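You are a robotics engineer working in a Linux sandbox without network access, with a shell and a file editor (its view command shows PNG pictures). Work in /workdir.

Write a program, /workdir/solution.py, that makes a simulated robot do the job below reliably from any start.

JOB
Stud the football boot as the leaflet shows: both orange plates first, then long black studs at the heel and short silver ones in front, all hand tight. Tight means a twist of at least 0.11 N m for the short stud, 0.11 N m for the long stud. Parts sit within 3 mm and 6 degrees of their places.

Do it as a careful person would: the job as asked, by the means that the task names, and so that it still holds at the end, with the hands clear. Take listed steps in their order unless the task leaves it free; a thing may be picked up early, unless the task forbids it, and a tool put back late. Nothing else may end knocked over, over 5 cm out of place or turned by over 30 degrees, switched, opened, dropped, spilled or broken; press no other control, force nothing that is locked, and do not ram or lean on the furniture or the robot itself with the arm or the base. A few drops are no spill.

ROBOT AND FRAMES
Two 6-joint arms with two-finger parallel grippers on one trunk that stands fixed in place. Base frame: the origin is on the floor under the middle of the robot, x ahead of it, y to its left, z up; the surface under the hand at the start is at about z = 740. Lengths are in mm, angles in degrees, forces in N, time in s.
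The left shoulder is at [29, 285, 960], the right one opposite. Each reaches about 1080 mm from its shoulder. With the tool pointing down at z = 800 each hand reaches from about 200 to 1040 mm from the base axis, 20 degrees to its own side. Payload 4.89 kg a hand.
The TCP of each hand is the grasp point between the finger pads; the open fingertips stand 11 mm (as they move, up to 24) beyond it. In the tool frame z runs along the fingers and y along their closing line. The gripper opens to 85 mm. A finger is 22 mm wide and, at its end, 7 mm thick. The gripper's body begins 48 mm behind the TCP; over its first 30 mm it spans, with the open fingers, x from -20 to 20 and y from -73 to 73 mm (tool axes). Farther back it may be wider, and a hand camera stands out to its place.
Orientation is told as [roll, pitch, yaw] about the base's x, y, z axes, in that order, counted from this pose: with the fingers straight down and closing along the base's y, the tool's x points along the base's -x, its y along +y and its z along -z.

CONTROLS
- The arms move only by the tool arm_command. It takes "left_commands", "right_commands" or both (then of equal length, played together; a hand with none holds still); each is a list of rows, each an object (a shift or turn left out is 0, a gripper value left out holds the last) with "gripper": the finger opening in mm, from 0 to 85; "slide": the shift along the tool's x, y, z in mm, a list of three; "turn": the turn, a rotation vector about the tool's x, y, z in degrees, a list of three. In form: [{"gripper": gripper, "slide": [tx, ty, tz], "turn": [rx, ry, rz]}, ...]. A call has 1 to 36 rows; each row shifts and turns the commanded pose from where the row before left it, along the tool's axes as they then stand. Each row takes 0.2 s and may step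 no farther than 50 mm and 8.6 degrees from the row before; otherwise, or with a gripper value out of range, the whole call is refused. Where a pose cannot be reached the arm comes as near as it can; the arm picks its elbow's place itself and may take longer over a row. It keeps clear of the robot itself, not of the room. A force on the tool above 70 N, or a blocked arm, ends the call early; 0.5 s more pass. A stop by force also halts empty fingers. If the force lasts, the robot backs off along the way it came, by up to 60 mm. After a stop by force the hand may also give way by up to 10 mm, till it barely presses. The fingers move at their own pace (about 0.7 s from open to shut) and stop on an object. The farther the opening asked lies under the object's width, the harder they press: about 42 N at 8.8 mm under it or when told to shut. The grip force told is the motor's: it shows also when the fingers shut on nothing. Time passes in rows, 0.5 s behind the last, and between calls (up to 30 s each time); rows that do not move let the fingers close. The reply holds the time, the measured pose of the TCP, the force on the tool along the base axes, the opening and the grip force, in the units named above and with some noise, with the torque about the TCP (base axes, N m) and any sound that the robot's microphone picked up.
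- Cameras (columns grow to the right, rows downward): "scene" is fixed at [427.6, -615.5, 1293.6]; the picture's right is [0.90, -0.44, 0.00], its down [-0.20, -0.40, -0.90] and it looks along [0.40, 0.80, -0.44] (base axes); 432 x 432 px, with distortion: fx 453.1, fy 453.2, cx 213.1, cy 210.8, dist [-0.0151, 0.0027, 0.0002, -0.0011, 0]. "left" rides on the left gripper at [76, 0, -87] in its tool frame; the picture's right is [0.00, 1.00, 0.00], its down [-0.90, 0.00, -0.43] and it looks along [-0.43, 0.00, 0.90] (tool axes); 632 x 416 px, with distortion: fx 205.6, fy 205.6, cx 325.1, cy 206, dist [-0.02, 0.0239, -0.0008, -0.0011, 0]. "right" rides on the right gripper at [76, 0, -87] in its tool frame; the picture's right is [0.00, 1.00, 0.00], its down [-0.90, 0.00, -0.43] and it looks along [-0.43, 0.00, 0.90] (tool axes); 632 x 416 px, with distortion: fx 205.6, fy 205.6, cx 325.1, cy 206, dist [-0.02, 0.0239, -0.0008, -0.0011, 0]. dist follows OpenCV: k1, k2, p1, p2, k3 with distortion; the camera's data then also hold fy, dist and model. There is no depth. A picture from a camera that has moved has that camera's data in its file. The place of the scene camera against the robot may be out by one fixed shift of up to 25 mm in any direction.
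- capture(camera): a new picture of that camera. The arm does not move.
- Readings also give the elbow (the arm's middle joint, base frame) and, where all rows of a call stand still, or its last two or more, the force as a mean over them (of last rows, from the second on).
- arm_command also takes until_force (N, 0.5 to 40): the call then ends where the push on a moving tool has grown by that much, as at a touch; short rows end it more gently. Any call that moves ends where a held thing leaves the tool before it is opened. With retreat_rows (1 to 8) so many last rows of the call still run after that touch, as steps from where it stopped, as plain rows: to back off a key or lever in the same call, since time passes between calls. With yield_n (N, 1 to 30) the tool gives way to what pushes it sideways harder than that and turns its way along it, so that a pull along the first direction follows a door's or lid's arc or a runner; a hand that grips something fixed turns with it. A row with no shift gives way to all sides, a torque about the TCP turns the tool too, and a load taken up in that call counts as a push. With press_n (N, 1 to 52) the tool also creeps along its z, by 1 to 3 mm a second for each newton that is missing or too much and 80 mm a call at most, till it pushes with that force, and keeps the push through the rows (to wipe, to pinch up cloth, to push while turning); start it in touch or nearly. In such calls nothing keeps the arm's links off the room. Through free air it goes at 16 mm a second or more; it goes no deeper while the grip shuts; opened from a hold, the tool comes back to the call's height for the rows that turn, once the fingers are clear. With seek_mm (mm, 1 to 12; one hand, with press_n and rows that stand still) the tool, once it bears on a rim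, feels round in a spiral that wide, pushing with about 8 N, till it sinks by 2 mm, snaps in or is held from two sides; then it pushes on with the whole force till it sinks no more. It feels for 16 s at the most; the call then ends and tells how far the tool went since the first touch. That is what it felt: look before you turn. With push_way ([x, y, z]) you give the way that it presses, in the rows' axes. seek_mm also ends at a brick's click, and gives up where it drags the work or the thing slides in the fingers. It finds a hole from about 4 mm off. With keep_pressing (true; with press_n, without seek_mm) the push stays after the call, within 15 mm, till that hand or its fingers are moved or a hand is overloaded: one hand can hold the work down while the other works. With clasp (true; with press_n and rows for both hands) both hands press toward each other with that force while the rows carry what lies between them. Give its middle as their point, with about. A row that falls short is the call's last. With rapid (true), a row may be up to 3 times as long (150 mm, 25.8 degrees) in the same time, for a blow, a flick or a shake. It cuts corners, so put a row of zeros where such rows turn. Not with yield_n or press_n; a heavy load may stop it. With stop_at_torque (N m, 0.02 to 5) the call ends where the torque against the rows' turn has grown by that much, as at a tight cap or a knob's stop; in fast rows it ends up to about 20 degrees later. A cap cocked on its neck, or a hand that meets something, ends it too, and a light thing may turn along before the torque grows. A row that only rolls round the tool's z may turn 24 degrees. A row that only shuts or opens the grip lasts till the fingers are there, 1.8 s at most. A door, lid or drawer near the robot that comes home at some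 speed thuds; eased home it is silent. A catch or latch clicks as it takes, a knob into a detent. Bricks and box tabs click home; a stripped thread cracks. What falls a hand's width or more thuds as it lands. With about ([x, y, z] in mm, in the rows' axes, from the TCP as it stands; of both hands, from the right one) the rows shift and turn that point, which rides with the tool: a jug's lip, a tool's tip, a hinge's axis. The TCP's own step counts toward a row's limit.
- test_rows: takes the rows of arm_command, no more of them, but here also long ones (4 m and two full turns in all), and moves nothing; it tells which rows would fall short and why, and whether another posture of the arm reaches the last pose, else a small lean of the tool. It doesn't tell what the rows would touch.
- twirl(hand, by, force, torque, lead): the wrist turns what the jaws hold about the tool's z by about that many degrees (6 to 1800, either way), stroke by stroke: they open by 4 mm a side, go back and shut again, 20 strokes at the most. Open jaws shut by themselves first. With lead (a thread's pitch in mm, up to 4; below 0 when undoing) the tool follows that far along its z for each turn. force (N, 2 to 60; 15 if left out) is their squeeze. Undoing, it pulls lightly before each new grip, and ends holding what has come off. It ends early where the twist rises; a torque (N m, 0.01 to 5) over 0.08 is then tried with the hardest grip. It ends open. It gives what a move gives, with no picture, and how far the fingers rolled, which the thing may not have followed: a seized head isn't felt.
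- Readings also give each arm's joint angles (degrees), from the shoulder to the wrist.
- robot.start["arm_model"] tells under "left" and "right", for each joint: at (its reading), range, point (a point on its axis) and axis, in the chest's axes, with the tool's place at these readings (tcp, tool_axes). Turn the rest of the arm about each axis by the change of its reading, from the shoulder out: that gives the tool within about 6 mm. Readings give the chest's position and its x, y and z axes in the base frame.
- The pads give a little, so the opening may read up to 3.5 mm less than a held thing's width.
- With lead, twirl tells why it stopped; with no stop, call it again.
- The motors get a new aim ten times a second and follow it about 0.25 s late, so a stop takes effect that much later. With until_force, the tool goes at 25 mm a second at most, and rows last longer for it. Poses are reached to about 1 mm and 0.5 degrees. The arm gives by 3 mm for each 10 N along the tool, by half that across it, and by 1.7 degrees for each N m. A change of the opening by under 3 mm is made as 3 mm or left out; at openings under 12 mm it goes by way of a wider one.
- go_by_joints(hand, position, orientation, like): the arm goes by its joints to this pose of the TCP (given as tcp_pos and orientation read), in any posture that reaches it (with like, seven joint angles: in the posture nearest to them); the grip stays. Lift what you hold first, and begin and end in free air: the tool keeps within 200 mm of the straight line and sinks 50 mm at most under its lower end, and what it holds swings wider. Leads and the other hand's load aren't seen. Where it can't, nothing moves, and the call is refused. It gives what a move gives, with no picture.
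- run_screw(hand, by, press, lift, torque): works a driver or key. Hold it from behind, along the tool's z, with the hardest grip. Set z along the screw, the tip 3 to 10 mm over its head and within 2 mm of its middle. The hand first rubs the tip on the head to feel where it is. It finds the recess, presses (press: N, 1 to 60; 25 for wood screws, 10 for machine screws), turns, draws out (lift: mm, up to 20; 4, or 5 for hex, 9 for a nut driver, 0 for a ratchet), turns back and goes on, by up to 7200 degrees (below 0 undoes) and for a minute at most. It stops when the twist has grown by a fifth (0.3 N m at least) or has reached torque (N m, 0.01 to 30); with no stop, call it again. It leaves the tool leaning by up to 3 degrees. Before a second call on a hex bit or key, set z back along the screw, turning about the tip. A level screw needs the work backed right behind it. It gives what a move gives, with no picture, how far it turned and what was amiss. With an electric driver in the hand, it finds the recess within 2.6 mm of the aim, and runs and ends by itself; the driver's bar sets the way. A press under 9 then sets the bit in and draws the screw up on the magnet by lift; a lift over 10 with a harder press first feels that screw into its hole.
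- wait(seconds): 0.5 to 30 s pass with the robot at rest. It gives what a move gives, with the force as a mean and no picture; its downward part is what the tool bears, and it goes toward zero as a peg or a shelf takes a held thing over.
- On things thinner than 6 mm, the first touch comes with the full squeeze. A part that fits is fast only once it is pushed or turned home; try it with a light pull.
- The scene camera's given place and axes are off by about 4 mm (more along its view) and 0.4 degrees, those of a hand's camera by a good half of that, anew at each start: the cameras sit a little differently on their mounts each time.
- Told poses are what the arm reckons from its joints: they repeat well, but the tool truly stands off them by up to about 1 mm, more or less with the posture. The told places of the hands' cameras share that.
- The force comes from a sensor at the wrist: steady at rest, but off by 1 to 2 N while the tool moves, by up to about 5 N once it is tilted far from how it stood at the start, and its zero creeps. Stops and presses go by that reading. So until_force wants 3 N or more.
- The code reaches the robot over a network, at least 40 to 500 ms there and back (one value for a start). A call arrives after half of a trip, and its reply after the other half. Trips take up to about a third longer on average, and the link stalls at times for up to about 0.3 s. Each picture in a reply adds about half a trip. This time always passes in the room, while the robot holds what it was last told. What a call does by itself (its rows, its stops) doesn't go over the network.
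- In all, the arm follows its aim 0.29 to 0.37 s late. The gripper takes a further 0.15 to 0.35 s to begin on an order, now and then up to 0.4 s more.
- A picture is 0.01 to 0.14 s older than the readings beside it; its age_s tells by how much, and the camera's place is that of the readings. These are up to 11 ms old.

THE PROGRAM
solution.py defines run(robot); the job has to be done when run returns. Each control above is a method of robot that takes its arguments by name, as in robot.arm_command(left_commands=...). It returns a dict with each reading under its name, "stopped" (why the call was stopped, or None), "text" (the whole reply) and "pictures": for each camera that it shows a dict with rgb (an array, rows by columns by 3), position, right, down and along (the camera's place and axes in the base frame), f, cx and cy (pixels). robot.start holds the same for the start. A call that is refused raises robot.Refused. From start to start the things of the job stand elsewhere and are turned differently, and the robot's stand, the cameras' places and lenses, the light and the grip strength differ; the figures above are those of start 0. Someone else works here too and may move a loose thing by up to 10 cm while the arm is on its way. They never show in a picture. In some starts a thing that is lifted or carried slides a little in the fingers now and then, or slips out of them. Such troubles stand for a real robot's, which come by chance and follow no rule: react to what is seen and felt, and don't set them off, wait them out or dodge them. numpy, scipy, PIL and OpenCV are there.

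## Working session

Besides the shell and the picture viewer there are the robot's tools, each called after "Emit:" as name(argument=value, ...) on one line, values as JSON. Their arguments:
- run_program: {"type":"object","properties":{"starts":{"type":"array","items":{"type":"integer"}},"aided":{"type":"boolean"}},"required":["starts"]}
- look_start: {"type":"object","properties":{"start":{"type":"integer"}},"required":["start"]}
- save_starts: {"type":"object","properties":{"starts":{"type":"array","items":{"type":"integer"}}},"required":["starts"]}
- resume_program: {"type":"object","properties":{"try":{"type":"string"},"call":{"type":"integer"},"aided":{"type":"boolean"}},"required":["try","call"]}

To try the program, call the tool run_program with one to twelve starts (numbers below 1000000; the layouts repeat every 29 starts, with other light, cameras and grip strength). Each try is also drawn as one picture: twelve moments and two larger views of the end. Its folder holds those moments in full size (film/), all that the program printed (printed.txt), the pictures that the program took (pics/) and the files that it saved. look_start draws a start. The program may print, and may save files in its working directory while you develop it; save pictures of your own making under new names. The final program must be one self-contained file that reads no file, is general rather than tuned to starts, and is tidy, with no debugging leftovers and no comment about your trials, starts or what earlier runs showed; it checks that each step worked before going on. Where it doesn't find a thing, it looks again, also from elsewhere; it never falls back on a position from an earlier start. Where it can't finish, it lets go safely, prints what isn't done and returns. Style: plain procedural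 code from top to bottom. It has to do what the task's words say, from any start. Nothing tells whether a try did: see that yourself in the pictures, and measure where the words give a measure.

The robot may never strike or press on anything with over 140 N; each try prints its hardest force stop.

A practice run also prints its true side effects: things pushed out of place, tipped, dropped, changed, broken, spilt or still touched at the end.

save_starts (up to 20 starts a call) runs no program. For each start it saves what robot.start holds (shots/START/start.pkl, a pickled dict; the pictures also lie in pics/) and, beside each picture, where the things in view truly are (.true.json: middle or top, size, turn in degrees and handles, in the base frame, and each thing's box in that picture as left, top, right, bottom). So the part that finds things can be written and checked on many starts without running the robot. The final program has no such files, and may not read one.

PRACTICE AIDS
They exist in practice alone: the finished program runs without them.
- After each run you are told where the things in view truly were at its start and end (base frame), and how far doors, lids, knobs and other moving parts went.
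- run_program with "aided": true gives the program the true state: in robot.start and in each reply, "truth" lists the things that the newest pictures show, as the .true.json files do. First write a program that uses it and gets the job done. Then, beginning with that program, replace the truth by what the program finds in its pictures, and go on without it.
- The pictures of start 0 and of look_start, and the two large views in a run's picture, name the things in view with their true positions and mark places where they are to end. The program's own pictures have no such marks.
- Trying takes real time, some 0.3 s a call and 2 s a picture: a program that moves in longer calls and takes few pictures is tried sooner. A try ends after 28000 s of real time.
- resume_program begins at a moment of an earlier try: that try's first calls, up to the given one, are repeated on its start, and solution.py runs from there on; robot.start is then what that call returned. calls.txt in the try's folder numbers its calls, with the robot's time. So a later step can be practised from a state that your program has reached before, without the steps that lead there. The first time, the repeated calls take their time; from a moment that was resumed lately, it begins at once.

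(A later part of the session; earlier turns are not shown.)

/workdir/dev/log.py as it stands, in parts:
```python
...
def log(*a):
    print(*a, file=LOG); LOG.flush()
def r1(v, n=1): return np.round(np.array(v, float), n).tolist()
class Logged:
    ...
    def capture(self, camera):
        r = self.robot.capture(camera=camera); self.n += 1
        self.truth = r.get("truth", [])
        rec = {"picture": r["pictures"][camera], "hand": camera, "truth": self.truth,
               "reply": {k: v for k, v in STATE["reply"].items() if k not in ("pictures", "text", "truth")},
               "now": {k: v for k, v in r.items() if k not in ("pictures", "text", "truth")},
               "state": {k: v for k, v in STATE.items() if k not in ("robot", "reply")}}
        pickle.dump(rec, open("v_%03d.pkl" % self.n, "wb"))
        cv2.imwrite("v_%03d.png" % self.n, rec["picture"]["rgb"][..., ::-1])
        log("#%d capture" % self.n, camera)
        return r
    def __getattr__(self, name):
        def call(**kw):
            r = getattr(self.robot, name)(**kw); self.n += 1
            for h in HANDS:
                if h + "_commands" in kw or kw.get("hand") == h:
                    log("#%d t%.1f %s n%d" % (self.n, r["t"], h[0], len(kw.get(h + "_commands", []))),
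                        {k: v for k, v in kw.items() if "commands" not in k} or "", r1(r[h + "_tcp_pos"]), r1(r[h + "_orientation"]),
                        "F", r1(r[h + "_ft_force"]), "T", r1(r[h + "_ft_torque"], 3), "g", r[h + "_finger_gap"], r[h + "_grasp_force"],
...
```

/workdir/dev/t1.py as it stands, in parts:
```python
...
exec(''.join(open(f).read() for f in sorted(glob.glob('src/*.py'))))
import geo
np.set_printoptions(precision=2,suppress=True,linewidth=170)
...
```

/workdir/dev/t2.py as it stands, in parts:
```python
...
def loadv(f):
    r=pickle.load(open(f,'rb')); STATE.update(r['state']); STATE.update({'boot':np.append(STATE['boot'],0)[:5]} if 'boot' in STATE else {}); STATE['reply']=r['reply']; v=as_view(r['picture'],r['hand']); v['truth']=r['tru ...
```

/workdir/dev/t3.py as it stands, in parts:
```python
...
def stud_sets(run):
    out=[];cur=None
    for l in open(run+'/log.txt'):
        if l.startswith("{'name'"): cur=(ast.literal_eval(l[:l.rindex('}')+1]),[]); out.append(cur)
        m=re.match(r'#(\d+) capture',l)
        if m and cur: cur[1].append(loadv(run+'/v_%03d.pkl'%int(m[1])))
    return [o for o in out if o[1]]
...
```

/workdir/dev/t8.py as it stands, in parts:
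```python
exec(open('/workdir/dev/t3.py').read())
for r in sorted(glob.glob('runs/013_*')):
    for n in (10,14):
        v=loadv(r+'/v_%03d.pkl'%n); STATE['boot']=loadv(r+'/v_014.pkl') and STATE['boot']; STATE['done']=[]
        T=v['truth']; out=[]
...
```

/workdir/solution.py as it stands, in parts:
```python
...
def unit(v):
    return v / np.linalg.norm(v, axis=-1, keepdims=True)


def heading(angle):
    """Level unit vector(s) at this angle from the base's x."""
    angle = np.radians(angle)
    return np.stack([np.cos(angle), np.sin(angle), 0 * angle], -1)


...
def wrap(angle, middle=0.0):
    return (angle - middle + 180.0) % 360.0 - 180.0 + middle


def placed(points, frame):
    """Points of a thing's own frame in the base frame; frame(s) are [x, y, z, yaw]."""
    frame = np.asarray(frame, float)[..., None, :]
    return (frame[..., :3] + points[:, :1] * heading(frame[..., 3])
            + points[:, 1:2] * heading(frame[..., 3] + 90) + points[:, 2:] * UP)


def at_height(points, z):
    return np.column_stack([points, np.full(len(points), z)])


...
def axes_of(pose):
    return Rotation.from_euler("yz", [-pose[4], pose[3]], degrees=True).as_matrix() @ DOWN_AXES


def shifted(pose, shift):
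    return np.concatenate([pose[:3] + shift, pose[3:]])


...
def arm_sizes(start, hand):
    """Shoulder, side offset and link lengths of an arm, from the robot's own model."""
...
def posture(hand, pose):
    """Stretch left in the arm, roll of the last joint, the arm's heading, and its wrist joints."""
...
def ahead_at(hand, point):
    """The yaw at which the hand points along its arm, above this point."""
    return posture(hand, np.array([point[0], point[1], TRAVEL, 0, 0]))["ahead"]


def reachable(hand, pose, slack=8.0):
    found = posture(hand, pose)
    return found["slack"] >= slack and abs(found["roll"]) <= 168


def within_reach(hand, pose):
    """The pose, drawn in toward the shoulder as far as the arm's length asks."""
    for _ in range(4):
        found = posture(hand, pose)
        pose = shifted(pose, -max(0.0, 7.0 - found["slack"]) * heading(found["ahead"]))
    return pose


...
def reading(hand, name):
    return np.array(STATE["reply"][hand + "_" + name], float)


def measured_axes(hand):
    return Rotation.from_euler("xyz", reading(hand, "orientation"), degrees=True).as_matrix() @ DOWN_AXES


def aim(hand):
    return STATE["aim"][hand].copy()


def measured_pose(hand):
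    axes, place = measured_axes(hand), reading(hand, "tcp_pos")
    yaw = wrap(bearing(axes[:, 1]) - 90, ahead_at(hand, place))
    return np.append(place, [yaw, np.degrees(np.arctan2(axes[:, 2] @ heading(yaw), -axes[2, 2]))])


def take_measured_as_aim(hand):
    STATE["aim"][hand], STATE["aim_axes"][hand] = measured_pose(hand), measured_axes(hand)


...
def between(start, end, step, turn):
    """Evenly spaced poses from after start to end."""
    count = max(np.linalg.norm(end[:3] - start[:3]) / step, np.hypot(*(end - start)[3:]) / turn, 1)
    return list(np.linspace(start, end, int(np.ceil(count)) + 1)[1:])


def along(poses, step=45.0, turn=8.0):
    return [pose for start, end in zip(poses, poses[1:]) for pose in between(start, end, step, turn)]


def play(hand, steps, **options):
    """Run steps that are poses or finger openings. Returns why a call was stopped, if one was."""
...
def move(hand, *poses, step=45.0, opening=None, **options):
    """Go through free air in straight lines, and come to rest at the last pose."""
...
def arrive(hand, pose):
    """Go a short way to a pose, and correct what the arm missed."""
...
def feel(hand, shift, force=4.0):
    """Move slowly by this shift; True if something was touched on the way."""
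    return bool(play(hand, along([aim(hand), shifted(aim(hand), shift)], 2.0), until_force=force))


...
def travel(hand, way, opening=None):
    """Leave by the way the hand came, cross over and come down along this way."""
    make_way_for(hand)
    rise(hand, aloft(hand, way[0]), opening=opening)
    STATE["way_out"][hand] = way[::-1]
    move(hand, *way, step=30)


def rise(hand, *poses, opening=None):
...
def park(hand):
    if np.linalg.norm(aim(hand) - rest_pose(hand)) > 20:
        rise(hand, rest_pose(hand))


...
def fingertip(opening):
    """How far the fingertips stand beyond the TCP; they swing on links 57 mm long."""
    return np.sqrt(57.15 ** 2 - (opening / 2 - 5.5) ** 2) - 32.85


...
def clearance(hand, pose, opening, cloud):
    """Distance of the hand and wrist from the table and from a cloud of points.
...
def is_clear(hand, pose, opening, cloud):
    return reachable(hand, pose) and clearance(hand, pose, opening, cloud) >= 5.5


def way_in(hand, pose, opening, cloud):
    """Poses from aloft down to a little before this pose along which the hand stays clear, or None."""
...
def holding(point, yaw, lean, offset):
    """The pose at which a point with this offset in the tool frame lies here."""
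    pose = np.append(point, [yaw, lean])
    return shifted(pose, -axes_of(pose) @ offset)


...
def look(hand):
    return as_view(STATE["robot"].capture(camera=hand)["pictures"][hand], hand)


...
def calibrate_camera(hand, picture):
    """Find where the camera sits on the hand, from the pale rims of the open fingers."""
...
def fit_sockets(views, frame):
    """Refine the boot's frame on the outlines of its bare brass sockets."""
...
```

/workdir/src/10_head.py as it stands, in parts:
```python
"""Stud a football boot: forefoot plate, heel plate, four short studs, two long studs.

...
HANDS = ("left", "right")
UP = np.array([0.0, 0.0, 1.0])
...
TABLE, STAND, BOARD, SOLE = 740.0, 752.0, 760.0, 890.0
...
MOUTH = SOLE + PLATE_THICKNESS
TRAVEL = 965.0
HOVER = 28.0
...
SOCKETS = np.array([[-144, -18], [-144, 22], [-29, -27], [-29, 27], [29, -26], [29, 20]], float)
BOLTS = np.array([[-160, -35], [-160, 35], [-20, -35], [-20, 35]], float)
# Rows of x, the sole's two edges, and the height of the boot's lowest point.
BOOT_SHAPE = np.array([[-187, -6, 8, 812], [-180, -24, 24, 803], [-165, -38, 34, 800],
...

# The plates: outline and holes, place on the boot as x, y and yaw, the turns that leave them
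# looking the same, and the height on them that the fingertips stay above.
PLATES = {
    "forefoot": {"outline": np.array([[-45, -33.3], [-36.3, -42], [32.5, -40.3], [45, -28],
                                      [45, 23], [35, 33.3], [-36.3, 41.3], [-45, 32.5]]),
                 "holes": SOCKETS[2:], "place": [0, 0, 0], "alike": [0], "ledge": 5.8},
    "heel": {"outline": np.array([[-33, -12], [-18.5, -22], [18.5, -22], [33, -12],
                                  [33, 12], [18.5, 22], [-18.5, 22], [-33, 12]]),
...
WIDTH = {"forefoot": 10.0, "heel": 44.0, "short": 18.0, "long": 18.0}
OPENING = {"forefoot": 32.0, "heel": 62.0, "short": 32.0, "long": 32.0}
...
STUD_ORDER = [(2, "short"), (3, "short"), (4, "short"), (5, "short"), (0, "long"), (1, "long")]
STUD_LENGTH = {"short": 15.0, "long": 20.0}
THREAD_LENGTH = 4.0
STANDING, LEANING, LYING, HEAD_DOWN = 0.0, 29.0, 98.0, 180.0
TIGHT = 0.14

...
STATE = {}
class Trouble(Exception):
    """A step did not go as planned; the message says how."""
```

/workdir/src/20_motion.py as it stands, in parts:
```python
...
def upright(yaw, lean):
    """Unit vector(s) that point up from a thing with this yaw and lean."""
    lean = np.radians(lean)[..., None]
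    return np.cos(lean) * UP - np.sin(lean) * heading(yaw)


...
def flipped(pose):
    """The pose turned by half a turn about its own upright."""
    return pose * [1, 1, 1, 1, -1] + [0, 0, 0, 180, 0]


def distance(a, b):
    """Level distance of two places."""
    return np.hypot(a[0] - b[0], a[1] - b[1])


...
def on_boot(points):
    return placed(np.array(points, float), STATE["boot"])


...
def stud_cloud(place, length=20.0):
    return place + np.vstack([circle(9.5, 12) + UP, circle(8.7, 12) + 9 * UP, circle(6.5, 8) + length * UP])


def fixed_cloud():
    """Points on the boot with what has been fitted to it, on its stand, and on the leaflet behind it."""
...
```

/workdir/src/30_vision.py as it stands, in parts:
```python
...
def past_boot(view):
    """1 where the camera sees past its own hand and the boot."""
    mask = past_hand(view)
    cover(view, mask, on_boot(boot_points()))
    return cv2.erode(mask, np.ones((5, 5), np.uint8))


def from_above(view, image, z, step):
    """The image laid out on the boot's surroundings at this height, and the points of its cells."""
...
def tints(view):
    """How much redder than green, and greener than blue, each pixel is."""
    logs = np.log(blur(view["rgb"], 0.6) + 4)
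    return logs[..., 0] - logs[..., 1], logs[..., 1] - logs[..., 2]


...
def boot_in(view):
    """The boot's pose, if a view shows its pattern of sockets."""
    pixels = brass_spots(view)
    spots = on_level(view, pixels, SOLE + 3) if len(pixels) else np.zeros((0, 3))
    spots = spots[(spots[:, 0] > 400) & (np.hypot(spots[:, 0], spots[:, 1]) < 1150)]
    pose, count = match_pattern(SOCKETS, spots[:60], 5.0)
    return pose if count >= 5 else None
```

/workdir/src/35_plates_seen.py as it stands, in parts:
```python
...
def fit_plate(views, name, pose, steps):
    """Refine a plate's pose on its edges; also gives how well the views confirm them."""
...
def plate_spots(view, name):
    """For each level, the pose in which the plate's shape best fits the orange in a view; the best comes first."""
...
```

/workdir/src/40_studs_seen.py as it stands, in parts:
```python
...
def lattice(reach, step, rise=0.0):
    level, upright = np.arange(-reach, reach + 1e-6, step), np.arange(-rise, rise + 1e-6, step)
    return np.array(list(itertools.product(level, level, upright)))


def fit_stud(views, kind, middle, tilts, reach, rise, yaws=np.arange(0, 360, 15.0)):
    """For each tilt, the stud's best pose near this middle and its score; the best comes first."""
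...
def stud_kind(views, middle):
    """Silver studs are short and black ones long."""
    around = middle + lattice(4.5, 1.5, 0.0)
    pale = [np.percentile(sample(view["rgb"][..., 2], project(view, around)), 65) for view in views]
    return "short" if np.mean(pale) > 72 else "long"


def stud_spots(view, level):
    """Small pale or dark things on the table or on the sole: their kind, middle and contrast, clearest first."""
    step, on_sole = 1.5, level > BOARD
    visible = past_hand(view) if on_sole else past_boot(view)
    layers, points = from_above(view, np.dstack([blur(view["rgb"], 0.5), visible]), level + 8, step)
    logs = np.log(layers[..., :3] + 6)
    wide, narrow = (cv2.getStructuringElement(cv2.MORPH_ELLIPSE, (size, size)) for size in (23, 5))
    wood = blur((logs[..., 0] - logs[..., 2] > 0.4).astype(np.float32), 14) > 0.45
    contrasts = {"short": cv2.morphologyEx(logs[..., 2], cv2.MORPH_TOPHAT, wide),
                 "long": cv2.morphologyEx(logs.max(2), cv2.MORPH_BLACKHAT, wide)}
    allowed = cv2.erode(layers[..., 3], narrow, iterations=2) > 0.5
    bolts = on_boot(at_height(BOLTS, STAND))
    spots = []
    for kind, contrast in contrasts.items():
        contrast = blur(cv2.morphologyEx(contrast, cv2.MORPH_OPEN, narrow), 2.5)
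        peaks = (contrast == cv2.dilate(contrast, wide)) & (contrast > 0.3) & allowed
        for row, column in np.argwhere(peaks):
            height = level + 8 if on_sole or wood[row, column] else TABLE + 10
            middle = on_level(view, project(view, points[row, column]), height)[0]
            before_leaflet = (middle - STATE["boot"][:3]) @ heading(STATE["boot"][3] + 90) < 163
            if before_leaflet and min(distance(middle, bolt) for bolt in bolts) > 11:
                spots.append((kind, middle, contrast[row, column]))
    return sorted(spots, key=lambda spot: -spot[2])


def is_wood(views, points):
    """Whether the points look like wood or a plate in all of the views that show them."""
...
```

```bash
cd /workdir; python3 - <<'EOF'
def sub(f,a,b):
    s=open(f).read(); assert a in s,(f,a); open(f,'w').write(s.replace(a,b,1))
sub('src/10_head.py','BOLTS = np.array([[-160, -35], [-160, 35], [-20, -35], [-20, 35]], float)\n','# Bolts and the collar of the stand, which shine like studs.\nBOLTS = np.array([[-160, -35], [-160, 35], [-20, -35], [-20, 35], [-124, -16]], float)\n')
sub('src/10_head.py','# The plates:','''# Places round the boot from which the table is searched.
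LOOKOUTS = np.array([[170, -60], [-310, -60], [-60, -190], [200, 60], [-280, 60], [330, -130]], float)

# The plates:''')
sub('src/10_head.py','TIGHT = 0.14','''SNUG, TIGHT = 0.10, 0.14
STROKE_OPENING = 23.5

# Sideways offsets to try when a part does not go home at once.
NUDGES = np.array([[0, 0], [1, 0], [-1, 0], [0, 1], [0, -1], [1, 1], [-1, -1], [1, -1], [-1, 1]], float)''')
S='src/40_studs_seen.py'
sub(S,'''their kind, middle and contrast, clearest first."""''','''how well a stud fits them, their kind and their middle."""''')
sub(S,'''                spots.append((kind, middle, contrast[row, column]))
    return sorted(spots, key=lambda spot: -spot[2])''','''                score = fit_stud([view], kind, middle, (STANDING, LYING), 6, 0, np.arange(0, 360, 30.0))[0][0]
                spots.append((score, kind, middle))
    return sorted([spot for spot in spots if spot[0] > 21], key=lambda spot: -spot[0])''')
EOF
cat > src/50_search.py <<'EOF'


# ---------------------------------------------------------------- searching

def look_from(hand, pose):
    travel(hand, [within_reach(hand, pose)], 85)
    return look(hand)


def find_boot():
    for hand, y, z in (("left", 200, 1080), ("right", -100, 1080), ("left", 380, 1060), ("right", 60, 1040),
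                       ("left", 60, 1040), ("right", -300, 1060)):
        boot = boot_in(look_from(hand, np.array([700, y, z, 0, 15.0])))
        if boot is not None:
            STATE["boot"] = boot
            for hand in HANDS:
                measure_boot(hand)
            return True
    raise Trouble("no picture shows the boot's sockets")


def measure_boot(hand):
    """Measure the boot as this hand sees it. Views from four sides also show what is left
    of the error in the camera's place, since that turns with the hand."""
    middle = on_boot([[-57, 0, 945]])[0]
    rows, seen = [[0, 0, 0, 0, 0, 0.3, 0], [0, 0, 0, 0, 0, 0, 0.3]], [0, 0]
    for yaw in ahead_at(hand, middle) + np.array([135, 45, -45, -135]):
        view = look_from(hand, np.append(middle + 35 * heading(yaw), [yaw, 0]))
        pose, quality = fit_sockets(view, STATE["boot"])
        log("   boot", hand, r1(pose, 2), r1(quality, 2), r1(view["tcp"]))
        if quality > 0.2:
            rows += list(np.hstack([np.eye(5), np.pad(view["tool"][:, :2], ((0, 2), (0, 0)))]))
            seen += list(pose)
    if len(seen) == 2:
        raise Trouble("the boot's sockets do not show from near by")
    solution = np.linalg.lstsq(np.array(rows), np.array(seen), rcond=None)[0]
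    log("   boot", hand, r1(solution, 2))
    STATE["boot"] = STATE["boots"][hand] = solution[:5] * [1, 1, 0, 1, 0]
    STATE["mount"][hand][:2] -= solution[5:]


def overviews(near):
    """Pictures of the table from one lookout after another, the nearest to this point first."""
    places = on_boot(at_height(LOOKOUTS, 1000))
    choices = itertools.product(range(len(places)), (0, 150, -150))
    for index, turn in sorted(choices, key=lambda choice: distance(places[choice[0]], near) + abs(choice[1])):
        hand = "left" if LOOKOUTS[index, 0] < -100 else "right"
        STATE["overview"] = look_from(hand, np.append(places[index], [ahead_at(hand, places[index]) + turn, 0]))
        yield STATE["overview"]


def find_plate(name):
    """A plate's pose, wherever it lies."""
    for view in overviews(STATE["last_seen"][name]):
        for rough in plate_spots(view, name):
            pose, quality = fit_plate([view], name, rough, [2, 2, 3, 3, 0])
            log("   plate", name, r1(rough), r1(pose), r1(quality, 2))
            levels = np.array([TABLE, BOARD, SOLE, MOUTH])
            level = levels[np.abs(levels - pose[2]).argmin()]
            if quality > 0.12 and TABLE - 6 < pose[2] < MOUTH + 12:
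                if abs(pose[2] - level) < 5:
                    pose = fit_plate([view], name, shifted(pose, (level - pose[2]) * UP), [2, 2, 0, 2, 0])[0]
                STATE["last_seen"][name] = pose[:3]
                return pose
    raise Trouble("no picture shows the %s plate" % name)


def in_sight(eye, point, cloud):
    ray = unit(eye - point)
    depth = (cloud - point) @ ray
    aside = np.linalg.norm(cloud - point - depth[:, None] * ray, axis=1)
    return not ((depth > 12) & (depth < np.linalg.norm(eye - point)) & (aside < np.minimum(depth / 3, 14))).any()


def close_views(hand, point, cloud):
    """Two pictures of a point from near by and from directions well apart."""
    views, ahead = [], ahead_at(hand, point)
    for back, lean, turn in itertools.product((60, 95, 150, 240), (0, -15, 15, 30, -35),
                                              (0, 60, -60, 105, -105, 150, -150)):
        pose = holding(point, ahead + turn, lean, np.array([0, 0, back]))
        eye = pose[:3] + axes_of(pose) @ STATE["mount"][hand]
        apart = all(unit(eye - point) @ unit(view["position"] - point) < 0.85 for view in views)
        way = apart and in_sight(eye, point, cloud) and way_in(hand, pose, 50, cloud)
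        if way:
            travel(hand, way + [pose], 50)
            views.append(look(hand))
        if len(views) == 2:
            break
    return views


def rest_height(kind, tilt):
    """How high the middle of a resting stud's flange is above the ground."""
    return {STANDING: THREAD_LENGTH, LEANING: 4.7, LYING: 9.7, HEAD_DOWN: STUD_LENGTH[kind]}[tilt]


def surroundings(views, place):
    """Points on everything near a place that a hand could run into."""
    boards = np.append(place[:2], BOARD) + lattice(110, 3.5)
    studs = [stud_cloud(middle - 8 * UP) for middle in STATE["studs"] if distance(middle, place) > 14]
    return np.vstack([fixed_cloud(), boards[is_wood(views, boards)], *studs])


def inspect_stud(overview, kind, middle):
    """From close views: the stud's pose, the height of the ground under it and what surrounds it."""
    views = close_views(overview["hand"], middle, surroundings([overview], middle))
    if not views:
        return None
    fits = fit_stud(views, kind, middle, (STANDING, LEANING, LYING, HEAD_DOWN), 9, 9)
    score, stud = fits[0]
    log("   stud", kind, r1(middle), r1(stud), [(int(p[4]), round(float(s), 1)) for s, p in fits], len(views))
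    if score < 24 or stud_kind(views, stud[:3] + 8 * upright(*stud[3:])) != kind:
        return None
    height = rest_height(kind, stud[4])
    rests = [(ground, ground + height) for ground in (TABLE, STAND, BOARD, SOLE, MOUTH)]
    if stud[4] == STANDING:
        rests = [(BOARD, BOARD)] + [rest for rest in rests if rest[0] != BOARD]
    ground, z = min(rests, key=lambda rest: abs(rest[1] - stud[2]))
    if abs(z - stud[2]) > 4:
        ground, z = stud[2] - height, stud[2]
    return shifted(stud, (z - stud[2]) * UP), ground, surroundings(views, stud)


def find_stud(kind):
    """The first loose stud of this kind that close views confirm."""
    fitted = [on_boot([np.append(SOCKETS[number], MOUTH)])[0] for number, _ in STUD_ORDER]
    for view in overviews(STATE["last_seen"][kind]):
        spots = stud_spots(view, BOARD)
        log("   spots", [(round(float(s)), k, r1(m, 0)) for s, k, m in spots])
        STATE["studs"] = [middle for score, _, middle in spots if score > 27]
        for _, seen_kind, middle in spots:
            if seen_kind == kind and all(distance(middle, place) > 12 for place in STATE["no_stud"]):
                found = inspect_stud(view, kind, middle)
                if found:
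                    return found
                STATE["no_stud"].append(middle)
    STATE["no_stud"] = []
    raise Trouble("no picture shows a loose %s stud" % kind)
EOF
cat > src/60_handling.py <<'EOF'


# ---------------------------------------------------------------- taking and putting down
# A hold tells which hand has which part: the part's origin in the tool frame, the hand's
# lean less the part's, and whether the part points the opposite way to the hand.

def hold_of(hand, name, pose, part):
    reverse = abs(wrap(part[3] - pose[3])) > 90
    return {"hand": hand, "name": name, "reverse": reverse,
            "offset": ((part[:3] - pose[:3]) @ axes_of(pose)) * [1, 0, 1],
            "angle": wrap(pose[4] - (flipped(part) if reverse else part)[4])}


def held_pose(hold):
    """Where the held part is now."""
    pose = measured_pose(hold["hand"])
    part = shifted(pose, measured_axes(hold["hand"]) @ hold["offset"]) - [0, 0, 0, 0, hold["angle"]]
    return flipped(part) if hold["reverse"] else part


def carrying(hold, part):
    """The hand's pose at which the held part has this pose."""
    part = flipped(part) if hold["reverse"] else part
    yaw = wrap(part[3], ahead_at(hold["hand"], part))
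    return holding(part[:3], yaw, wrap(part[4] + hold["angle"]), hold["offset"])


def pad_offset(name, across, *placings):
    """Where a point of a part lies in the tool frame when the pads reach as far over it as they may.
    Each placing is the hand's lean and the point's height above the lowest that a finger may come."""
    beyond = [(11 * abs(np.sin(lean)) - across * np.sin(lean) - height) / np.cos(lean)
              for lean, height in ((np.radians(lean), height) for lean, height in placings)]
    return np.array([across, 0, fingertip(WIDTH[name]) + max(-5.0, *beyond)])


def grips(hand, name):
    return abs(reading(hand, "finger_gap") - WIDTH[name]) < 5.5


def refit(view, name, part, in_hand=False):
    """A part's pose, measured afresh near where it should be, or None if it is not there."""
    if name in PLATES:
        pose, quality = fit_plate([view], name, part, [1.5, 1.5, 1.5 * in_hand, 2, 2 * in_hand])
        log("   refit", name, r1(pose - part, 2), r1(quality, 2))
        return pose if quality > 0.11 else None
    tilts = part[4] + np.arange(-36, 37, 4.0) if in_hand else part[4:]
    middle = part[:3] + STUD_LENGTH[name] / 2 * upright(*part[3:])
    fits = fit_stud([view], name, middle, tilts, 4.5, 0, part[3:4])
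    log("   refit", name, [(r1(p - part), round(float(s), 1)) for s, p in fits[:3]])
    return fits[0][1] if fits[0][0] > (15 if in_hand else 20) else None


def take(hold, part, way):
    """Come along the way, see that the part is still there, grip it and lift it."""
    hand, name = hold["hand"], hold["name"]
    travel(hand, way, OPENING[name])
    seen = refit(look(hand), name, part)
    if seen is None or distance(seen, part) > 5:
        raise Trouble("it is no longer where it was seen")
    pose = carrying(hold, seen)
    forward = axes_of(pose)[:, 2]
    move(hand, shifted(pose, -16 * forward), step=10)
    if feel(hand, 16 * forward):
        if np.linalg.norm(aim(hand) - pose) > 5:
            raise Trouble("the fingers met something on their way to it")
        move(hand, shifted(aim(hand), (fingertip(OPENING[name]) - fingertip(WIDTH[name]) - 0.5) * forward))
    play(hand, [0.0])
    if not grips(hand, name):
        raise Trouble("the fingers missed it")
    STATE["hold"] = hold_of(hand, name, measured_pose(hand), seen)
    move(hand, shifted(aim(hand), 10 * UP), step=5)


def recheck_hold():
    """Measure how the part sits in the fingers now; True if it has shifted."""
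    hold = STATE["hold"]
    hand, name, expected = hold["hand"], hold["name"], held_pose(hold)
    seen = refit(look(hand), name, expected, in_hand=True) if grips(hand, name) else None
    if seen is None:
        raise Trouble("it no longer sits properly in the fingers")
    now = hold_of(hand, name, measured_pose(hand), seen)
    if np.linalg.norm(now["offset"] - hold["offset"]) < 1.8 and abs(now["angle"] - hold["angle"]) < (3 if name in PLATES else 9):
        return False
    STATE["hold"] = now
    return True


def let_go(hand, opening):
    play(hand, [opening])
    STATE["hold"] = None
    take_measured_as_aim(hand)


def free_places():
    """Places on the bare table that both hands reach, the handiest first."""
    view = STATE["overview"]
    bare, points = from_above(view, (sum(tints(view)) < 0.2) * past_boot(view), TABLE, 3.0)
    room = 3.0 * cv2.distanceTransform((bare > 0.5).astype(np.uint8), cv2.DIST_L2, 5)
    handy = on_boot([[-60, -170, TABLE]])[0]
    places = [point for point in points[::8, ::8][room[::8, ::8] > 62]
              if all(distance(point, stud) > 62 for stud in STATE["studs"])
              and all(reachable(hand, np.append(point + 30 * UP, [ahead_at(hand, point), 0]), 15) for hand in HANDS)]
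    return sorted(places, key=lambda place: distance(place, handy))[:25]


def staging_tilt(angle):
    """The most upright tilt at which a stud held at this angle can be put down, and the hand's lean for it."""
    for rest in (STANDING, LEANING, LYING, HEAD_DOWN):
        tilt = -rest if angle > 0 else rest
        lean = np.clip(wrap(tilt + angle), -32, 32)
        if abs(wrap(tilt + angle) - lean) <= {STANDING: 0, LEANING: 16, LYING: 30, HEAD_DOWN: 90}[rest]:
            return rest, lean


def set_down():
    """Put the held part on a free place of the table, from where either hand can take it."""
    hold = STATE["hold"]
    hand, name = hold["hand"], hold["name"]
    rest, lean = (None, hold["angle"]) if name in PLATES else staging_tilt(hold["angle"])
    height = 0.0 if name in PLATES else rest_height(name, rest)
    turns = (0, 30, -30, 90, -90, 160, -160)
    for place in free_places():
        cloud = surroundings([STATE["overview"]], place)
        for turn in turns if lean >= hold["angle"] or name in PLATES else turns[::-1]:
            pose = holding(place + (height + 8) * UP, ahead_at(hand, place) + turn, lean, hold["offset"])
            way = way_in(hand, pose, OPENING[name], cloud)
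            if way:
                travel(hand, way + [pose])
                feel(hand, -16 * UP, 3.0)
                let_go(hand, OPENING[name])
                STATE["last_seen"][name] = place
                rise(hand)
                return
    raise Trouble("there is no free place to put it down")


def withdraw():
    """After trouble: put down what is held, or note where it was lost, and lift both hands clear."""
    hold = STATE["hold"]
    if hold:
        hand = hold["hand"]
        play(hand, [0.0])
        if reading(hand, "finger_gap") > 3:
            try:
                set_down()
            except Trouble:
                take_measured_as_aim(hand)
                feel(hand, (TABLE - aim(hand)[2]) * UP)
        else:
            STATE["last_seen"][hold["name"]] = aim(hand)[:3]
        let_go(hand, OPENING[hold["name"]])
    for hand in HANDS:
        if reading(hand, "grasp_force") > 5:
            let_go(hand, min(85.0, reading(hand, "finger_gap") + 7))
        if aim(hand)[2] < TRAVEL - 2:
            rise(hand)
EOF
cat > src/65_plates.py <<'EOF'


# ---------------------------------------------------------------- fitting the plates

def plate_seats(hand, name):
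    """The poses in which a plate sits on the boot."""
    boot, (x, y, yaw) = STATE["boots"][hand], PLATES[name]["place"]
    middle = placed(np.array([[x, y, SOLE]]), boot)[0]
    return [np.append(middle, [boot[3] + yaw + turn, 0]) for turn in PLATES[name]["alike"]]


def way_to_seat(hold, cloud):
    """The seat that the held plate can be brought to, and the hand's way there; or None."""
    for seat in sorted(plate_seats(hold["hand"], hold["name"]),
                       key=lambda seat: abs(posture(hold["hand"], carrying(hold, seat))["roll"])):
        way = way_in(hold["hand"], shifted(carrying(hold, seat), 2 * UP), OPENING[hold["name"]], cloud)
        if way:
            return seat, way
    return None


def plan_plate(name, plate):
    """The best hold on a plate and the way to it. One that reaches the boot comes before one that does not."""
    cloud, choices = fixed_cloud(), []
    for hand, part, lean in itertools.product(HANDS, (plate, flipped(plate)), (0, 8, -8, 16, -16, 24, -24)):
        offset = pad_offset(name, 4.0 * np.sign(lean), (lean, -PLATES[name]["ledge"] - 0.8))
        pose = holding(plate[:3], wrap(part[3], ahead_at(hand, plate)), lean, offset)
        hold = hold_of(hand, name, pose, plate)
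        way = way_in(hand, shifted(pose, 1.5 * UP), OPENING[name], cloud)
        if way:
            cost = abs(lean) + 0.02 * abs(posture(hand, pose)["roll"]) + 3 * (hand != STATE["overview"]["hand"])
            choices.append((cost + (0 if way_to_seat(hold, cloud) else 100), hold, way))
    if not choices:
        raise Trouble("neither hand can get at it")
    return min(choices, key=lambda choice: choice[0])[1:]


def is_seated(view, name):
    for seat in plate_seats(view["hand"], name):
        pose, quality = fit_plate([view], name, seat, [1.5, 1.5, 1.5, 2, 0])
        log("   seated?", r1(pose - seat, 2), r1(quality, 2))
        if quality > 0.12 and distance(pose, seat) < 2.6 and abs(pose[2] - SOLE) < 3 and abs(pose[3] - seat[3]) < 4:
            return True
    return False


def seat_plate():
    """Lower the held plate over its bosses till it rests on the sole; False if the hand can't get there."""
    hand, name = STATE["hold"]["hand"], STATE["hold"]["name"]
    plan = way_to_seat(STATE["hold"], fixed_cloud())
    if not plan:
        return False
    seat, way = plan
    travel(hand, way)
    for nudge in NUDGES:
        recheck_hold()
        pose = carrying(STATE["hold"], shifted(seat, np.append(2.2 * nudge, 9)))
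        arrive(hand, pose)
        touched = feel(hand, -13 * UP)
        log("   touch", touched, r1(held_pose(STATE["hold"]) - seat, 2))
        if touched and held_pose(STATE["hold"])[2] < SOLE + 2.4:
            let_go(hand, OPENING[name])
            return True
        move(hand, pose, step=5)
    raise Trouble("it does not go down over its bosses")


def fit_plate_to_boot(name):
    """One round of work on a plate; True once a picture shows it seated."""
    plate = find_plate(name)
    if not is_seated(STATE["overview"], name):
        hold, way = plan_plate(name, plate)
        take(hold, plate, way)
        if not seat_plate():
            set_down()
            return False
        seat = STATE["last_seen"][name] = plate_seats(hold["hand"], name)[0]
        above = np.append(seat[:2], [950, aim(hold["hand"])[3], 0])
        if not is_seated(look_from(hold["hand"], shifted(above, 30 * heading(above[3]))), name):
            raise Trouble("the picture does not show it seated")
    return True
EOF
cat > src/70_studs.py <<'EOF'


# ---------------------------------------------------------------- fitting the studs

def socket_of(hand, number):
    return placed(at_height(SOCKETS[[number]], MOUTH), STATE["boots"][hand])[0]


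def turning_arc(hand, point, lean, offset, cloud):
    """The longest run of poses, in the sense that tightens, in which the hand can circle a point that
    has this offset in the tool frame. At its two ends there is also room to open the fingers."""
    yaws = ahead_at(hand, point) + np.linspace(164, -164, 43)
    poses = [holding(point, yaw, lean, offset) for yaw in yaws]
    runs = itertools.groupby(poses, lambda pose: is_clear(hand, pose, WIDTH["short"], cloud))
    arc = max([list(run) for clear, run in runs if clear], key=len, default=[])
    for end in (0, -1):
        while arc and clearance(hand, arc[end], STROKE_OPENING + 3, cloud) < 5.5:
            arc.pop(end)
    return arc


def span(arc):
    return arc[0][3] - arc[-1][3] if arc else 0.0


def starting_arc(hold, number, cloud):
    """The arc through which the held stud can be turned on its socket, or [] if that is too short."""
    if abs(hold["angle"]) > 26:
        return []
    point = socket_of(hold["hand"], number) + (THREAD_LENGTH - 0.5) * UP
    arc = turning_arc(hold["hand"], point, hold["angle"], hold["offset"], cloud)
    return arc if span(arc) >= 100 else []


def stud_holds(hand, kind, stud, ground, arcs):
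    """Ways to hold a resting stud, each with its cost, the hand's pose and the stud's pose once it is squeezed."""
    axis = upright(*stud[3:])
    point, ahead = stud[:3] + 4 * axis, ahead_at(hand, stud)
    yaws = list(ahead + np.arange(-165, 166, 15.0))
    if stud[4] % 180:
        yaws += [wrap(stud[3], ahead), wrap(stud[3] + 180, ahead)]
    for yaw, lean in itertools.product(yaws, range(-56, 41, 8)):
        tilt = np.degrees(np.arctan2(-axis @ heading(yaw), axis[2]))
        askew, angle = np.degrees(np.arcsin(abs(axis @ heading(yaw + 90)))), wrap(lean - tilt)
        arc = arcs.get(4 * round(angle / 4), 0)
        if arc and askew < 25:
            cost, put = 0.03 * (328 - arc), (angle, 4.5)
        else:
            rest, put_lean = staging_tilt(angle)
            cost, put = 60 + rest, (put_lean, rest_height(kind, rest) + 4 * np.cos(np.radians(rest)) - 1.2)
        cost += 0.6 * abs(angle) + 0.4 * abs(lean) + 3 * max(0, abs(lean) - 32) + 1.5 * askew + 0.02 * abs(yaw - ahead)
        part = np.append(point - 4 * upright(yaw, tilt), [yaw, tilt])
        for across in (0, 4, -4, 7, -7):
            offset = pad_offset(kind, across, (lean, point[2] - ground - 1.8), put)
            beyond = offset[2] - fingertip(WIDTH[kind])
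            if beyond < 2 and askew < 50:
                yield cost + 3 * max(beyond, -2) + 0.8 * abs(across), hand, holding(point, yaw, lean, offset), part


def plan_stud(kind, number, stud, ground, cloud):
    """The best hold on a stud, the stud's pose in line with it, and the way there."""
    boot_cloud, choices = fixed_cloud(), []
    for hand in HANDS:
        offset = np.array([0, 0, fingertip(WIDTH[kind]) + 4])
        arcs = {angle: span(starting_arc({"hand": hand, "angle": angle, "offset": offset}, number, boot_cloud))
                for angle in range(-24, 25, 4)}
        choices += stud_holds(hand, kind, stud, ground, arcs)
    for cost, hand, pose, part in sorted(choices, key=lambda choice: choice[0] + 3 * (choice[1] != STATE["overview"]["hand"])):
        way = way_in(hand, pose, OPENING[kind], cloud)
        if way:
            log("   plan", r1(cost), hand, r1(pose), r1(part))
            return hold_of(hand, kind, pose, part), part, way
    raise Trouble("neither hand can get at it")


def has_caught(hand):
    """Whether the held stud resists a light pull."""
    pose = aim(hand)
    play(hand, [shifted(pose, lift * UP) for lift in (2.0, 4.0, 4.0, 4.0)])
    pull = -reading(hand, "ft_force")[2]
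    log("   pull", r1(pull), r1(reading(hand, "tcp_pos") - pose[:3], 2))
    return pull + STATE["free_force"] > 2.5


def start_thread(number):
    """Set the held stud on its socket and turn it till the thread catches; False if the hand can't."""
    hand, cloud = STATE["hold"]["hand"], fixed_cloud()
    arc = starting_arc(STATE["hold"], number, cloud)
    if not arc:
        return False
    travel(hand, [shifted(arc[0], HOVER * UP)])
    for nudge in NUDGES:
        if recheck_hold():
            arc = starting_arc(STATE["hold"], number, cloud)
            if not arc:
                return False
        above = shifted(arc[0], np.append(1.6 * nudge, 6))
        move(hand, shifted(above, max(0.0, aim(hand)[2] - above[2]) * UP))
        arrive(hand, above)
        STATE["free_force"] = reading(hand, "ft_force")[2]
        if not feel(hand, -12 * UP):
            raise Trouble("it does not meet its socket")
        shift = aim(hand)[:3] - arc[0][:3] - 1.2 * UP
        log("   touch", r1(shift, 2))
        for first in range(0, len(arc), 8):
            if play(hand, [shifted(pose, shift) for pose in arc[max(first - 1, 0):first + 8]]):
                raise Trouble("it was held up while it was turned")
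            if has_caught(hand):
                move(hand, shifted(aim(hand), -3 * UP))
                STATE["turned"][number] = arc[0][3] - aim(hand)[3]
                log("   caught", STATE["turned"][number])
                let_go(hand, STROKE_OPENING + 3)
                return True
        move(hand, shifted(aim(hand), 6 * UP))
    raise Trouble("its thread does not catch")


def stroke_arc(number):
    """The hand and the arc for tightening a stud: as upright and as long as can be had."""
    cloud, choices = fixed_cloud(), []
    for lean in (0, 6, 12, 18, 24, 30):
        for hand in HANDS:
            offset = pad_offset("short", 0, (lean, 1.3))
            arc = turning_arc(hand, socket_of(hand, number) + 6 * UP, lean, offset, cloud)
            choices.append((span(arc) - 3 * lean + 20 * (aim(hand)[2] < TRAVEL), hand, arc))
        _, hand, arc = max(choices, key=lambda choice: choice[0])
        if span(arc) >= 140:
            break
    if span(arc) < 50:
        raise Trouble("neither hand can turn it there")
    return hand, arc


def tighten(number, kind):
    """Turn a started stud in, stroke by stroke, till a slow turn with a fresh grip meets the full twist."""
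    hand, arc = stroke_arc(number)
    stroke = arc[1:] if arc[0][4] else between(arc[0], arc[-1], 1, 23.5)
    travel(hand, [shifted(arc[0], 22 * UP)], STROKE_OPENING + 3)
    snug = False
    while STATE["turned"][number] < 9 * 360:
        arrive(hand, shifted(arc[0], 10 * UP))
        if feel(hand, -10 * UP, 6.0):
            raise Trouble("the fingers met something on their way to it")
        play(hand, [0.0])
        if not grips(hand, kind):
            break
        stopped = play(hand, along(arc[:4], 1, 1.5) if snug else stroke, stop_at_torque=TIGHT if snug else SNUG)
        STATE["turned"][number] += arc[0][3] - aim(hand)[3]
        log("   turned", r1(STATE["turned"][number]), stopped)
        resisted = bool(stopped) and "torque" in stopped
        let_go(hand, STROKE_OPENING)
        if resisted and snug:
            return True
        snug = resisted
        back = [pose for pose in [arc[0], *stroke][::-1] if pose[3] > aim(hand)[3] - 4]
        lifted = [shifted(pose, 10 * UP) for pose in back]
        if play(hand, along([aim(hand), shifted(aim(hand), 10 * UP), lifted[0]], 10) + lifted[1:]):
            raise Trouble("the hand was held up on its way back")
    del STATE["turned"][number]
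    raise Trouble("it does not come tight")


def fit_stud_to_boot(number, kind):
    """One round of work on a stud; True once it is tight in its socket."""
    if number not in STATE["turned"]:
        stud, ground, cloud = find_stud(kind)
        hold, part, way = plan_stud(kind, number, stud, ground, cloud)
        take(hold, stud, way, part)
        if not start_thread(number):
            set_down()
            return False
    return tighten(number, kind)
EOF
cat > src/90_run.py <<'EOF'


# ---------------------------------------------------------------- the job

def begin(robot):
    STATE.clear()
    STATE.update(robot=robot, reply=robot.start, aim={}, aim_axes={}, mount={}, boots={}, hold=None,
                 way_out={hand: [] for hand in HANDS}, done=[], turned={}, studs=[], no_stud=[],
                 arms={hand: arm_sizes(robot.start, hand) for hand in HANDS})
    for hand in HANDS:
        take_measured_as_aim(hand)
        calibrate_camera(hand, robot.start["pictures"][hand])


def persist(what, step, *arguments):
    """Repeat a step till it tells that it is done, backing off after each trouble."""
    for _ in range(10):
        try:
            if step(*arguments):
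                return True
        except Trouble as trouble:
            print("%s: %s." % (what, trouble))
            log("TROUBLE", what, trouble)
            try:
                withdraw()
            except Trouble as trouble:
                print("Backing off: %s." % trouble)
                log("TROUBLE backing off", trouble)
    return False


def run(robot):
    begin(robot)
    if persist("The boot", find_boot):
        left, right = on_boot(at_height(LOOKOUTS[1::-1], TABLE))
        STATE["last_seen"] = {"forefoot": left, "heel": left, "short": right, "long": right}
        for name in PLATES:
            if not persist("The %s plate" % name, fit_plate_to_boot, name):
                break
            STATE["done"].append(name)
        else:
            for number, kind in STUD_ORDER:
                if persist("The %s stud for socket %d" % (kind, number + 1), fit_stud_to_boot, number, kind):
                    STATE["done"].append(number)
    for hand in HANDS:
        persist("The %s hand" % hand, lambda: park(hand) or True)
    missing = ["the %s plate" % name for name in PLATES if name not in STATE["done"]]
    missing += ["the %s stud in socket %d" % (kind, number + 1) for number, kind in STUD_ORDER if number not in STATE["done"]]
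    print("Not done: %s." % ", ".join(missing) if missing else "Both plates are on and all six studs are tight.")
EOF
python3 - <<'EOF'
def sub(f,a,b):
    s=open(f).read(); assert a in s,(f,a); open(f,'w').write(s.replace(a,b,1))
H='/workdir/src/60_handling.py'
sub(H,'''def take(hold, part, way):
    """Come along the way, see that the part is still there, grip it and lift it."""''','''def take(hold, part, way, squeezed):
    """Come along the way, see that the part is still there, grip it and lift it.
    The part's second pose is the one that the closing fingers will turn it to."""''')
sub(H,'''    pose = carrying(hold, seen)
''','''    seen = squeezed + seen - part
    pose = carrying(hold, seen)
''')
sub('/workdir/src/65_plates.py','take(hold, plate, way)','take(hold, plate, way, plate)')
EOF
cat > dev/main.py <<'EOF'


_run = run
def run(robot):
    _run(Logged(robot))
    log("END")
EOF
python3 - <<'EOF'
f='/workdir/dev/log.py'; s=open(f).read()
s=s.replace('''        log("#%d capture" % self.n, camera)
''','''        log("#%d capture" % self.n, camera)
        hold = STATE.get("hold")
        if hold and self.truth:
            p = held_pose(hold)
            for t in self.truth:
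                if hold["name"] in t["name"] and np.linalg.norm(np.array(t["centre"]) - p[:3]) < 30:
                    up = {"short": 5.5, "long": 8, "heel": 2.5, "forefoot": 8}[hold["name"]]
                    log("   truth-held", r1(t["centre"] - p[:3] - up * upright(*p[3:])), t.get("yaw"), t.get("tilt"), "expected lean", r1(p[4]))
''')
open(f,'w').write(s)
EOF
cat > mk.sh <<'EOF'
#!/bin/bash
cd /workdir; cat src/*.py dev/log.py dev/main.py > solution.py; python3 -c "import ast;ast.parse(open('solution.py').read())" && python3 -m pyflakes solution.py 2>/dev/null | head
EOF
chmod +x mk.sh; ./mk.sh; sed -i 's/^import geo$/import geo\nlog=lambda *a: print(*a)\nr1=lambda v,n=1: np.round(np.array(v,float),n).tolist()/' dev/t1.py
cat > dev/t9.py <<'EOF'
exec(open('/workdir/dev/t3.py').read())
for r in sorted(glob.glob('runs/013_*')):
    sets=stud_sets(r); ov=loadv(r+'/v_014.pkl'); B=STATE['boot']
    STATE.update(done=[],boots={h:B for h in HANDS},overview=ov,studs=[m for s,k,m in stud_spots(ov,BOARD) if s>27])
    print(r,B)
    po=loadv(r+'/v_007.pkl'); STATE['boot']=B
    for name in PLATES:
        p=fit_plate([po],name,plate_spots(po,name)[0],[2,2,0,3,0])[0]; p[2]=760; STATE['overview']=po
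        t0=time.time(); h,w=plan_plate(name,p); print('  ',name,h,bool(way_to_seat(h,fixed_cloud())),'%.1fs'%(time.time()-t0))
    STATE['done']=['forefoot','heel']; STATE['overview']=ov
    print('   strokes',[(h,round(span(a)),a[0][4]) for n in range(6) for h,a in [stroke_arc(n)]])
    for t,vs in sets:
        kind=t['name'].split()[0]; close_views=lambda *a: vs; t0=time.time()
        f=inspect_stud(ov,kind,np.array(t['centre']))
        if f:
            h,p,w=plan_stud(kind,5 if kind=='short' else 0,*f); print('      ->',f[1],h,round(span(starting_arc(h,5 if kind=='short' else 0,fixed_cloud()))),'%.1fs'%(time.time()-t0))
    print('   free',np.array(free_places()[:2]).tolist())
EOF
python3 dev/t9.py 2>&1 | sed 's/array//g; s/np.float..//g; s/np.False_/F/g; s/np.True_/T/g'
```

```text
runs/013_start31 [869.65  93.19   0.   -90.05   0.  ]
   forefoot {'hand': 'left', 'name': 'forefoot', 'reverse': F, 'offset': ([ 0. ,  0. , 30.9]), 'angle': (0.0)} True 0.1s
   heel {'hand': 'left', 'name': 'heel', 'reverse': F, 'offset': ([ 0.  ,  0.  , 22.67]), 'angle': (0.0)} True 0.1s
   strokes [('left', 328, (0.0)), ('left', 328, (0.0)), ('left', 328, (0.0)), ('left', 328, (0.0)), ('left', 328, (0.0)), ('left', 156, (12.0))]
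   stud short [841.0, 4.0, 749.0] [846.6, 6.6, 750.0, 18.0, 98.0] [(98, 33.7), (29, 24.6), (180, 23.2), (0, 21.5)] 3
   plan 137.3 right [831.3, 1.6, 768.5, 18.0, 32.0] [846.6, 6.6, 749.7, 18.0, 98.0]
      -> 740.0 {'hand': 'right', 'name': 'short', 'reverse': F, 'offset': ([-3.65,  0.  , 24.44]), 'angle': (-66.0)} 0 1.3s
   stud short [737.0, -60.0, 765.0] [737.3, -59.5, 760.2, 0.0, 0.0] [(0, 38.3), (180, 29.5), (29, 28.2), (98, 26.4)] 2
   plan 11.6 left [734.4, -58.1, 787.3, -26.0, 8.0] [737.3, -59.5, 760.0, -26.0, 0.0]
      -> 760.0 {'hand': 'left', 'name': 'short', 'reverse': F, 'offset': ([ 0.56, -0.  , 27.48]), 'angle': (8.0)} 141 1.0s
   stud long [763.0, -103.0, 768.0] [763.7, -102.5, 759.7, 0.0, 0.0] [(0, 45.0), (98, 31.2), (180, 29.4), (29, 29.1)] 2
   plan -6.0 left [763.7, -102.5, 786.0, -27.8, 0.0] [763.7, -102.5, 760.0, -27.8, 0.0]
      -> 760.0 {'hand': 'left', 'name': 'long', 'reverse': F, 'offset': ([ 0.  ,  0.  , 25.99]), 'angle': (0.0)} 328 1.2s
   free [[689.7073495029341, 149.35466485151517, 740.0], [713.7073389744327, 149.33218446092337, 740.0]]
runs/013_start32 [870.96 -47.65   0.   -90.11   0.  ]
   forefoot {'hand': 'right', 'name': 'forefoot', 'reverse': T, 'offset': ([ 0. ,  0. , 30.9]), 'angle': (0.0)} True 0.2s
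   heel {'hand': 'left', 'name': 'heel', 'reverse': F, 'offset': ([ 0.  ,  0.  , 22.67]), 'angle': (0.0)} True 0.2s
   strokes [('left', 328, (0.0)), ('left', 172, (6.0)), ('right', 328, (0.0)), ('right', 125, (18.0)), ('right', 328, (0.0)), ('right', 141, (6.0))]
   stud long [821.0, -268.0, 748.0] [814.0, -265.0, 748.7, 153.0, 98.0] [(98, 36.5), (29, 24.7), (180, 21.2), (0, 17.9)] 3
   plan 137.8 right [828.3, -272.3, 768.5, -27.0, -32.0] [814.0, -265.0, 749.7, -27.0, -98.0]
      -> 740.0 {'hand': 'right', 'name': 'long', 'reverse': F, 'offset': ([ 3.65,  0.  , 24.44]), 'angle': (66.0)} 0 1.5s
   stud short [772.0, -128.0, 765.0] [772.2, -129.0, 758.8, 0.0, 0.0] [(0, 42.6), (29, 34.2), (180, 32.3), (98, 27.9)] 2
   plan 11.1 right [769.0, -129.7, 787.3, 12.2, 8.0] [772.2, -129.0, 760.0, 12.2, 0.0]
      -> 760.0 {'hand': 'right', 'name': 'short', 'reverse': F, 'offset': ([ 0.56,  0.  , 27.48]), 'angle': (8.0)} 156 1.0s
   stud long [748.0, -173.0, 768.0] [748.3, -173.4, 759.4, 0.0, 0.0] [(0, 42.3), (180, 32.2), (98, 30.0), (29, 27.1)] 2
   plan -6.0 left [748.3, -173.4, 786.0, -32.3, 0.0] [748.3, -173.4, 760.0, -32.3, 0.0]
      -> 760.0 {'hand': 'left', 'name': 'long', 'reverse': F, 'offset': ([ 0.  ,  0.  , 25.99]), 'angle': (0.0)} 328 1.2s
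   free [[691.0713858048749, 8.698314965450079, 740.0], [715.0713396060427, 8.65122418275982, 740.0]]
runs/013_start33 [835.58 -11.98   0.   -89.96   0.  ]
   forefoot {'hand': 'left', 'name': 'forefoot', 'reverse': F, 'offset': ([ 0. ,  0. , 30.9]), 'angle': (0.0)} True 0.2s
   heel {'hand': 'left', 'name': 'heel', 'reverse': F, 'offset': ([ 0.  ,  0.  , 22.67]), 'angle': (0.0)} True 0.1s
   strokes [('left', 328, (0.0)), ('left', 328, (0.0)), ('left', 328, (0.0)), ('left', 156, (6.0)), ('left', 328, (0.0)), ('right', 328, (0.0))]
   stud short [965.0, -229.0, 749.0] [970.2, -231.5, 751.3, 324.0, 98.0] [(98, 44.1), (29, 31.4), (0, 29.4), (180, 24.7)] 1
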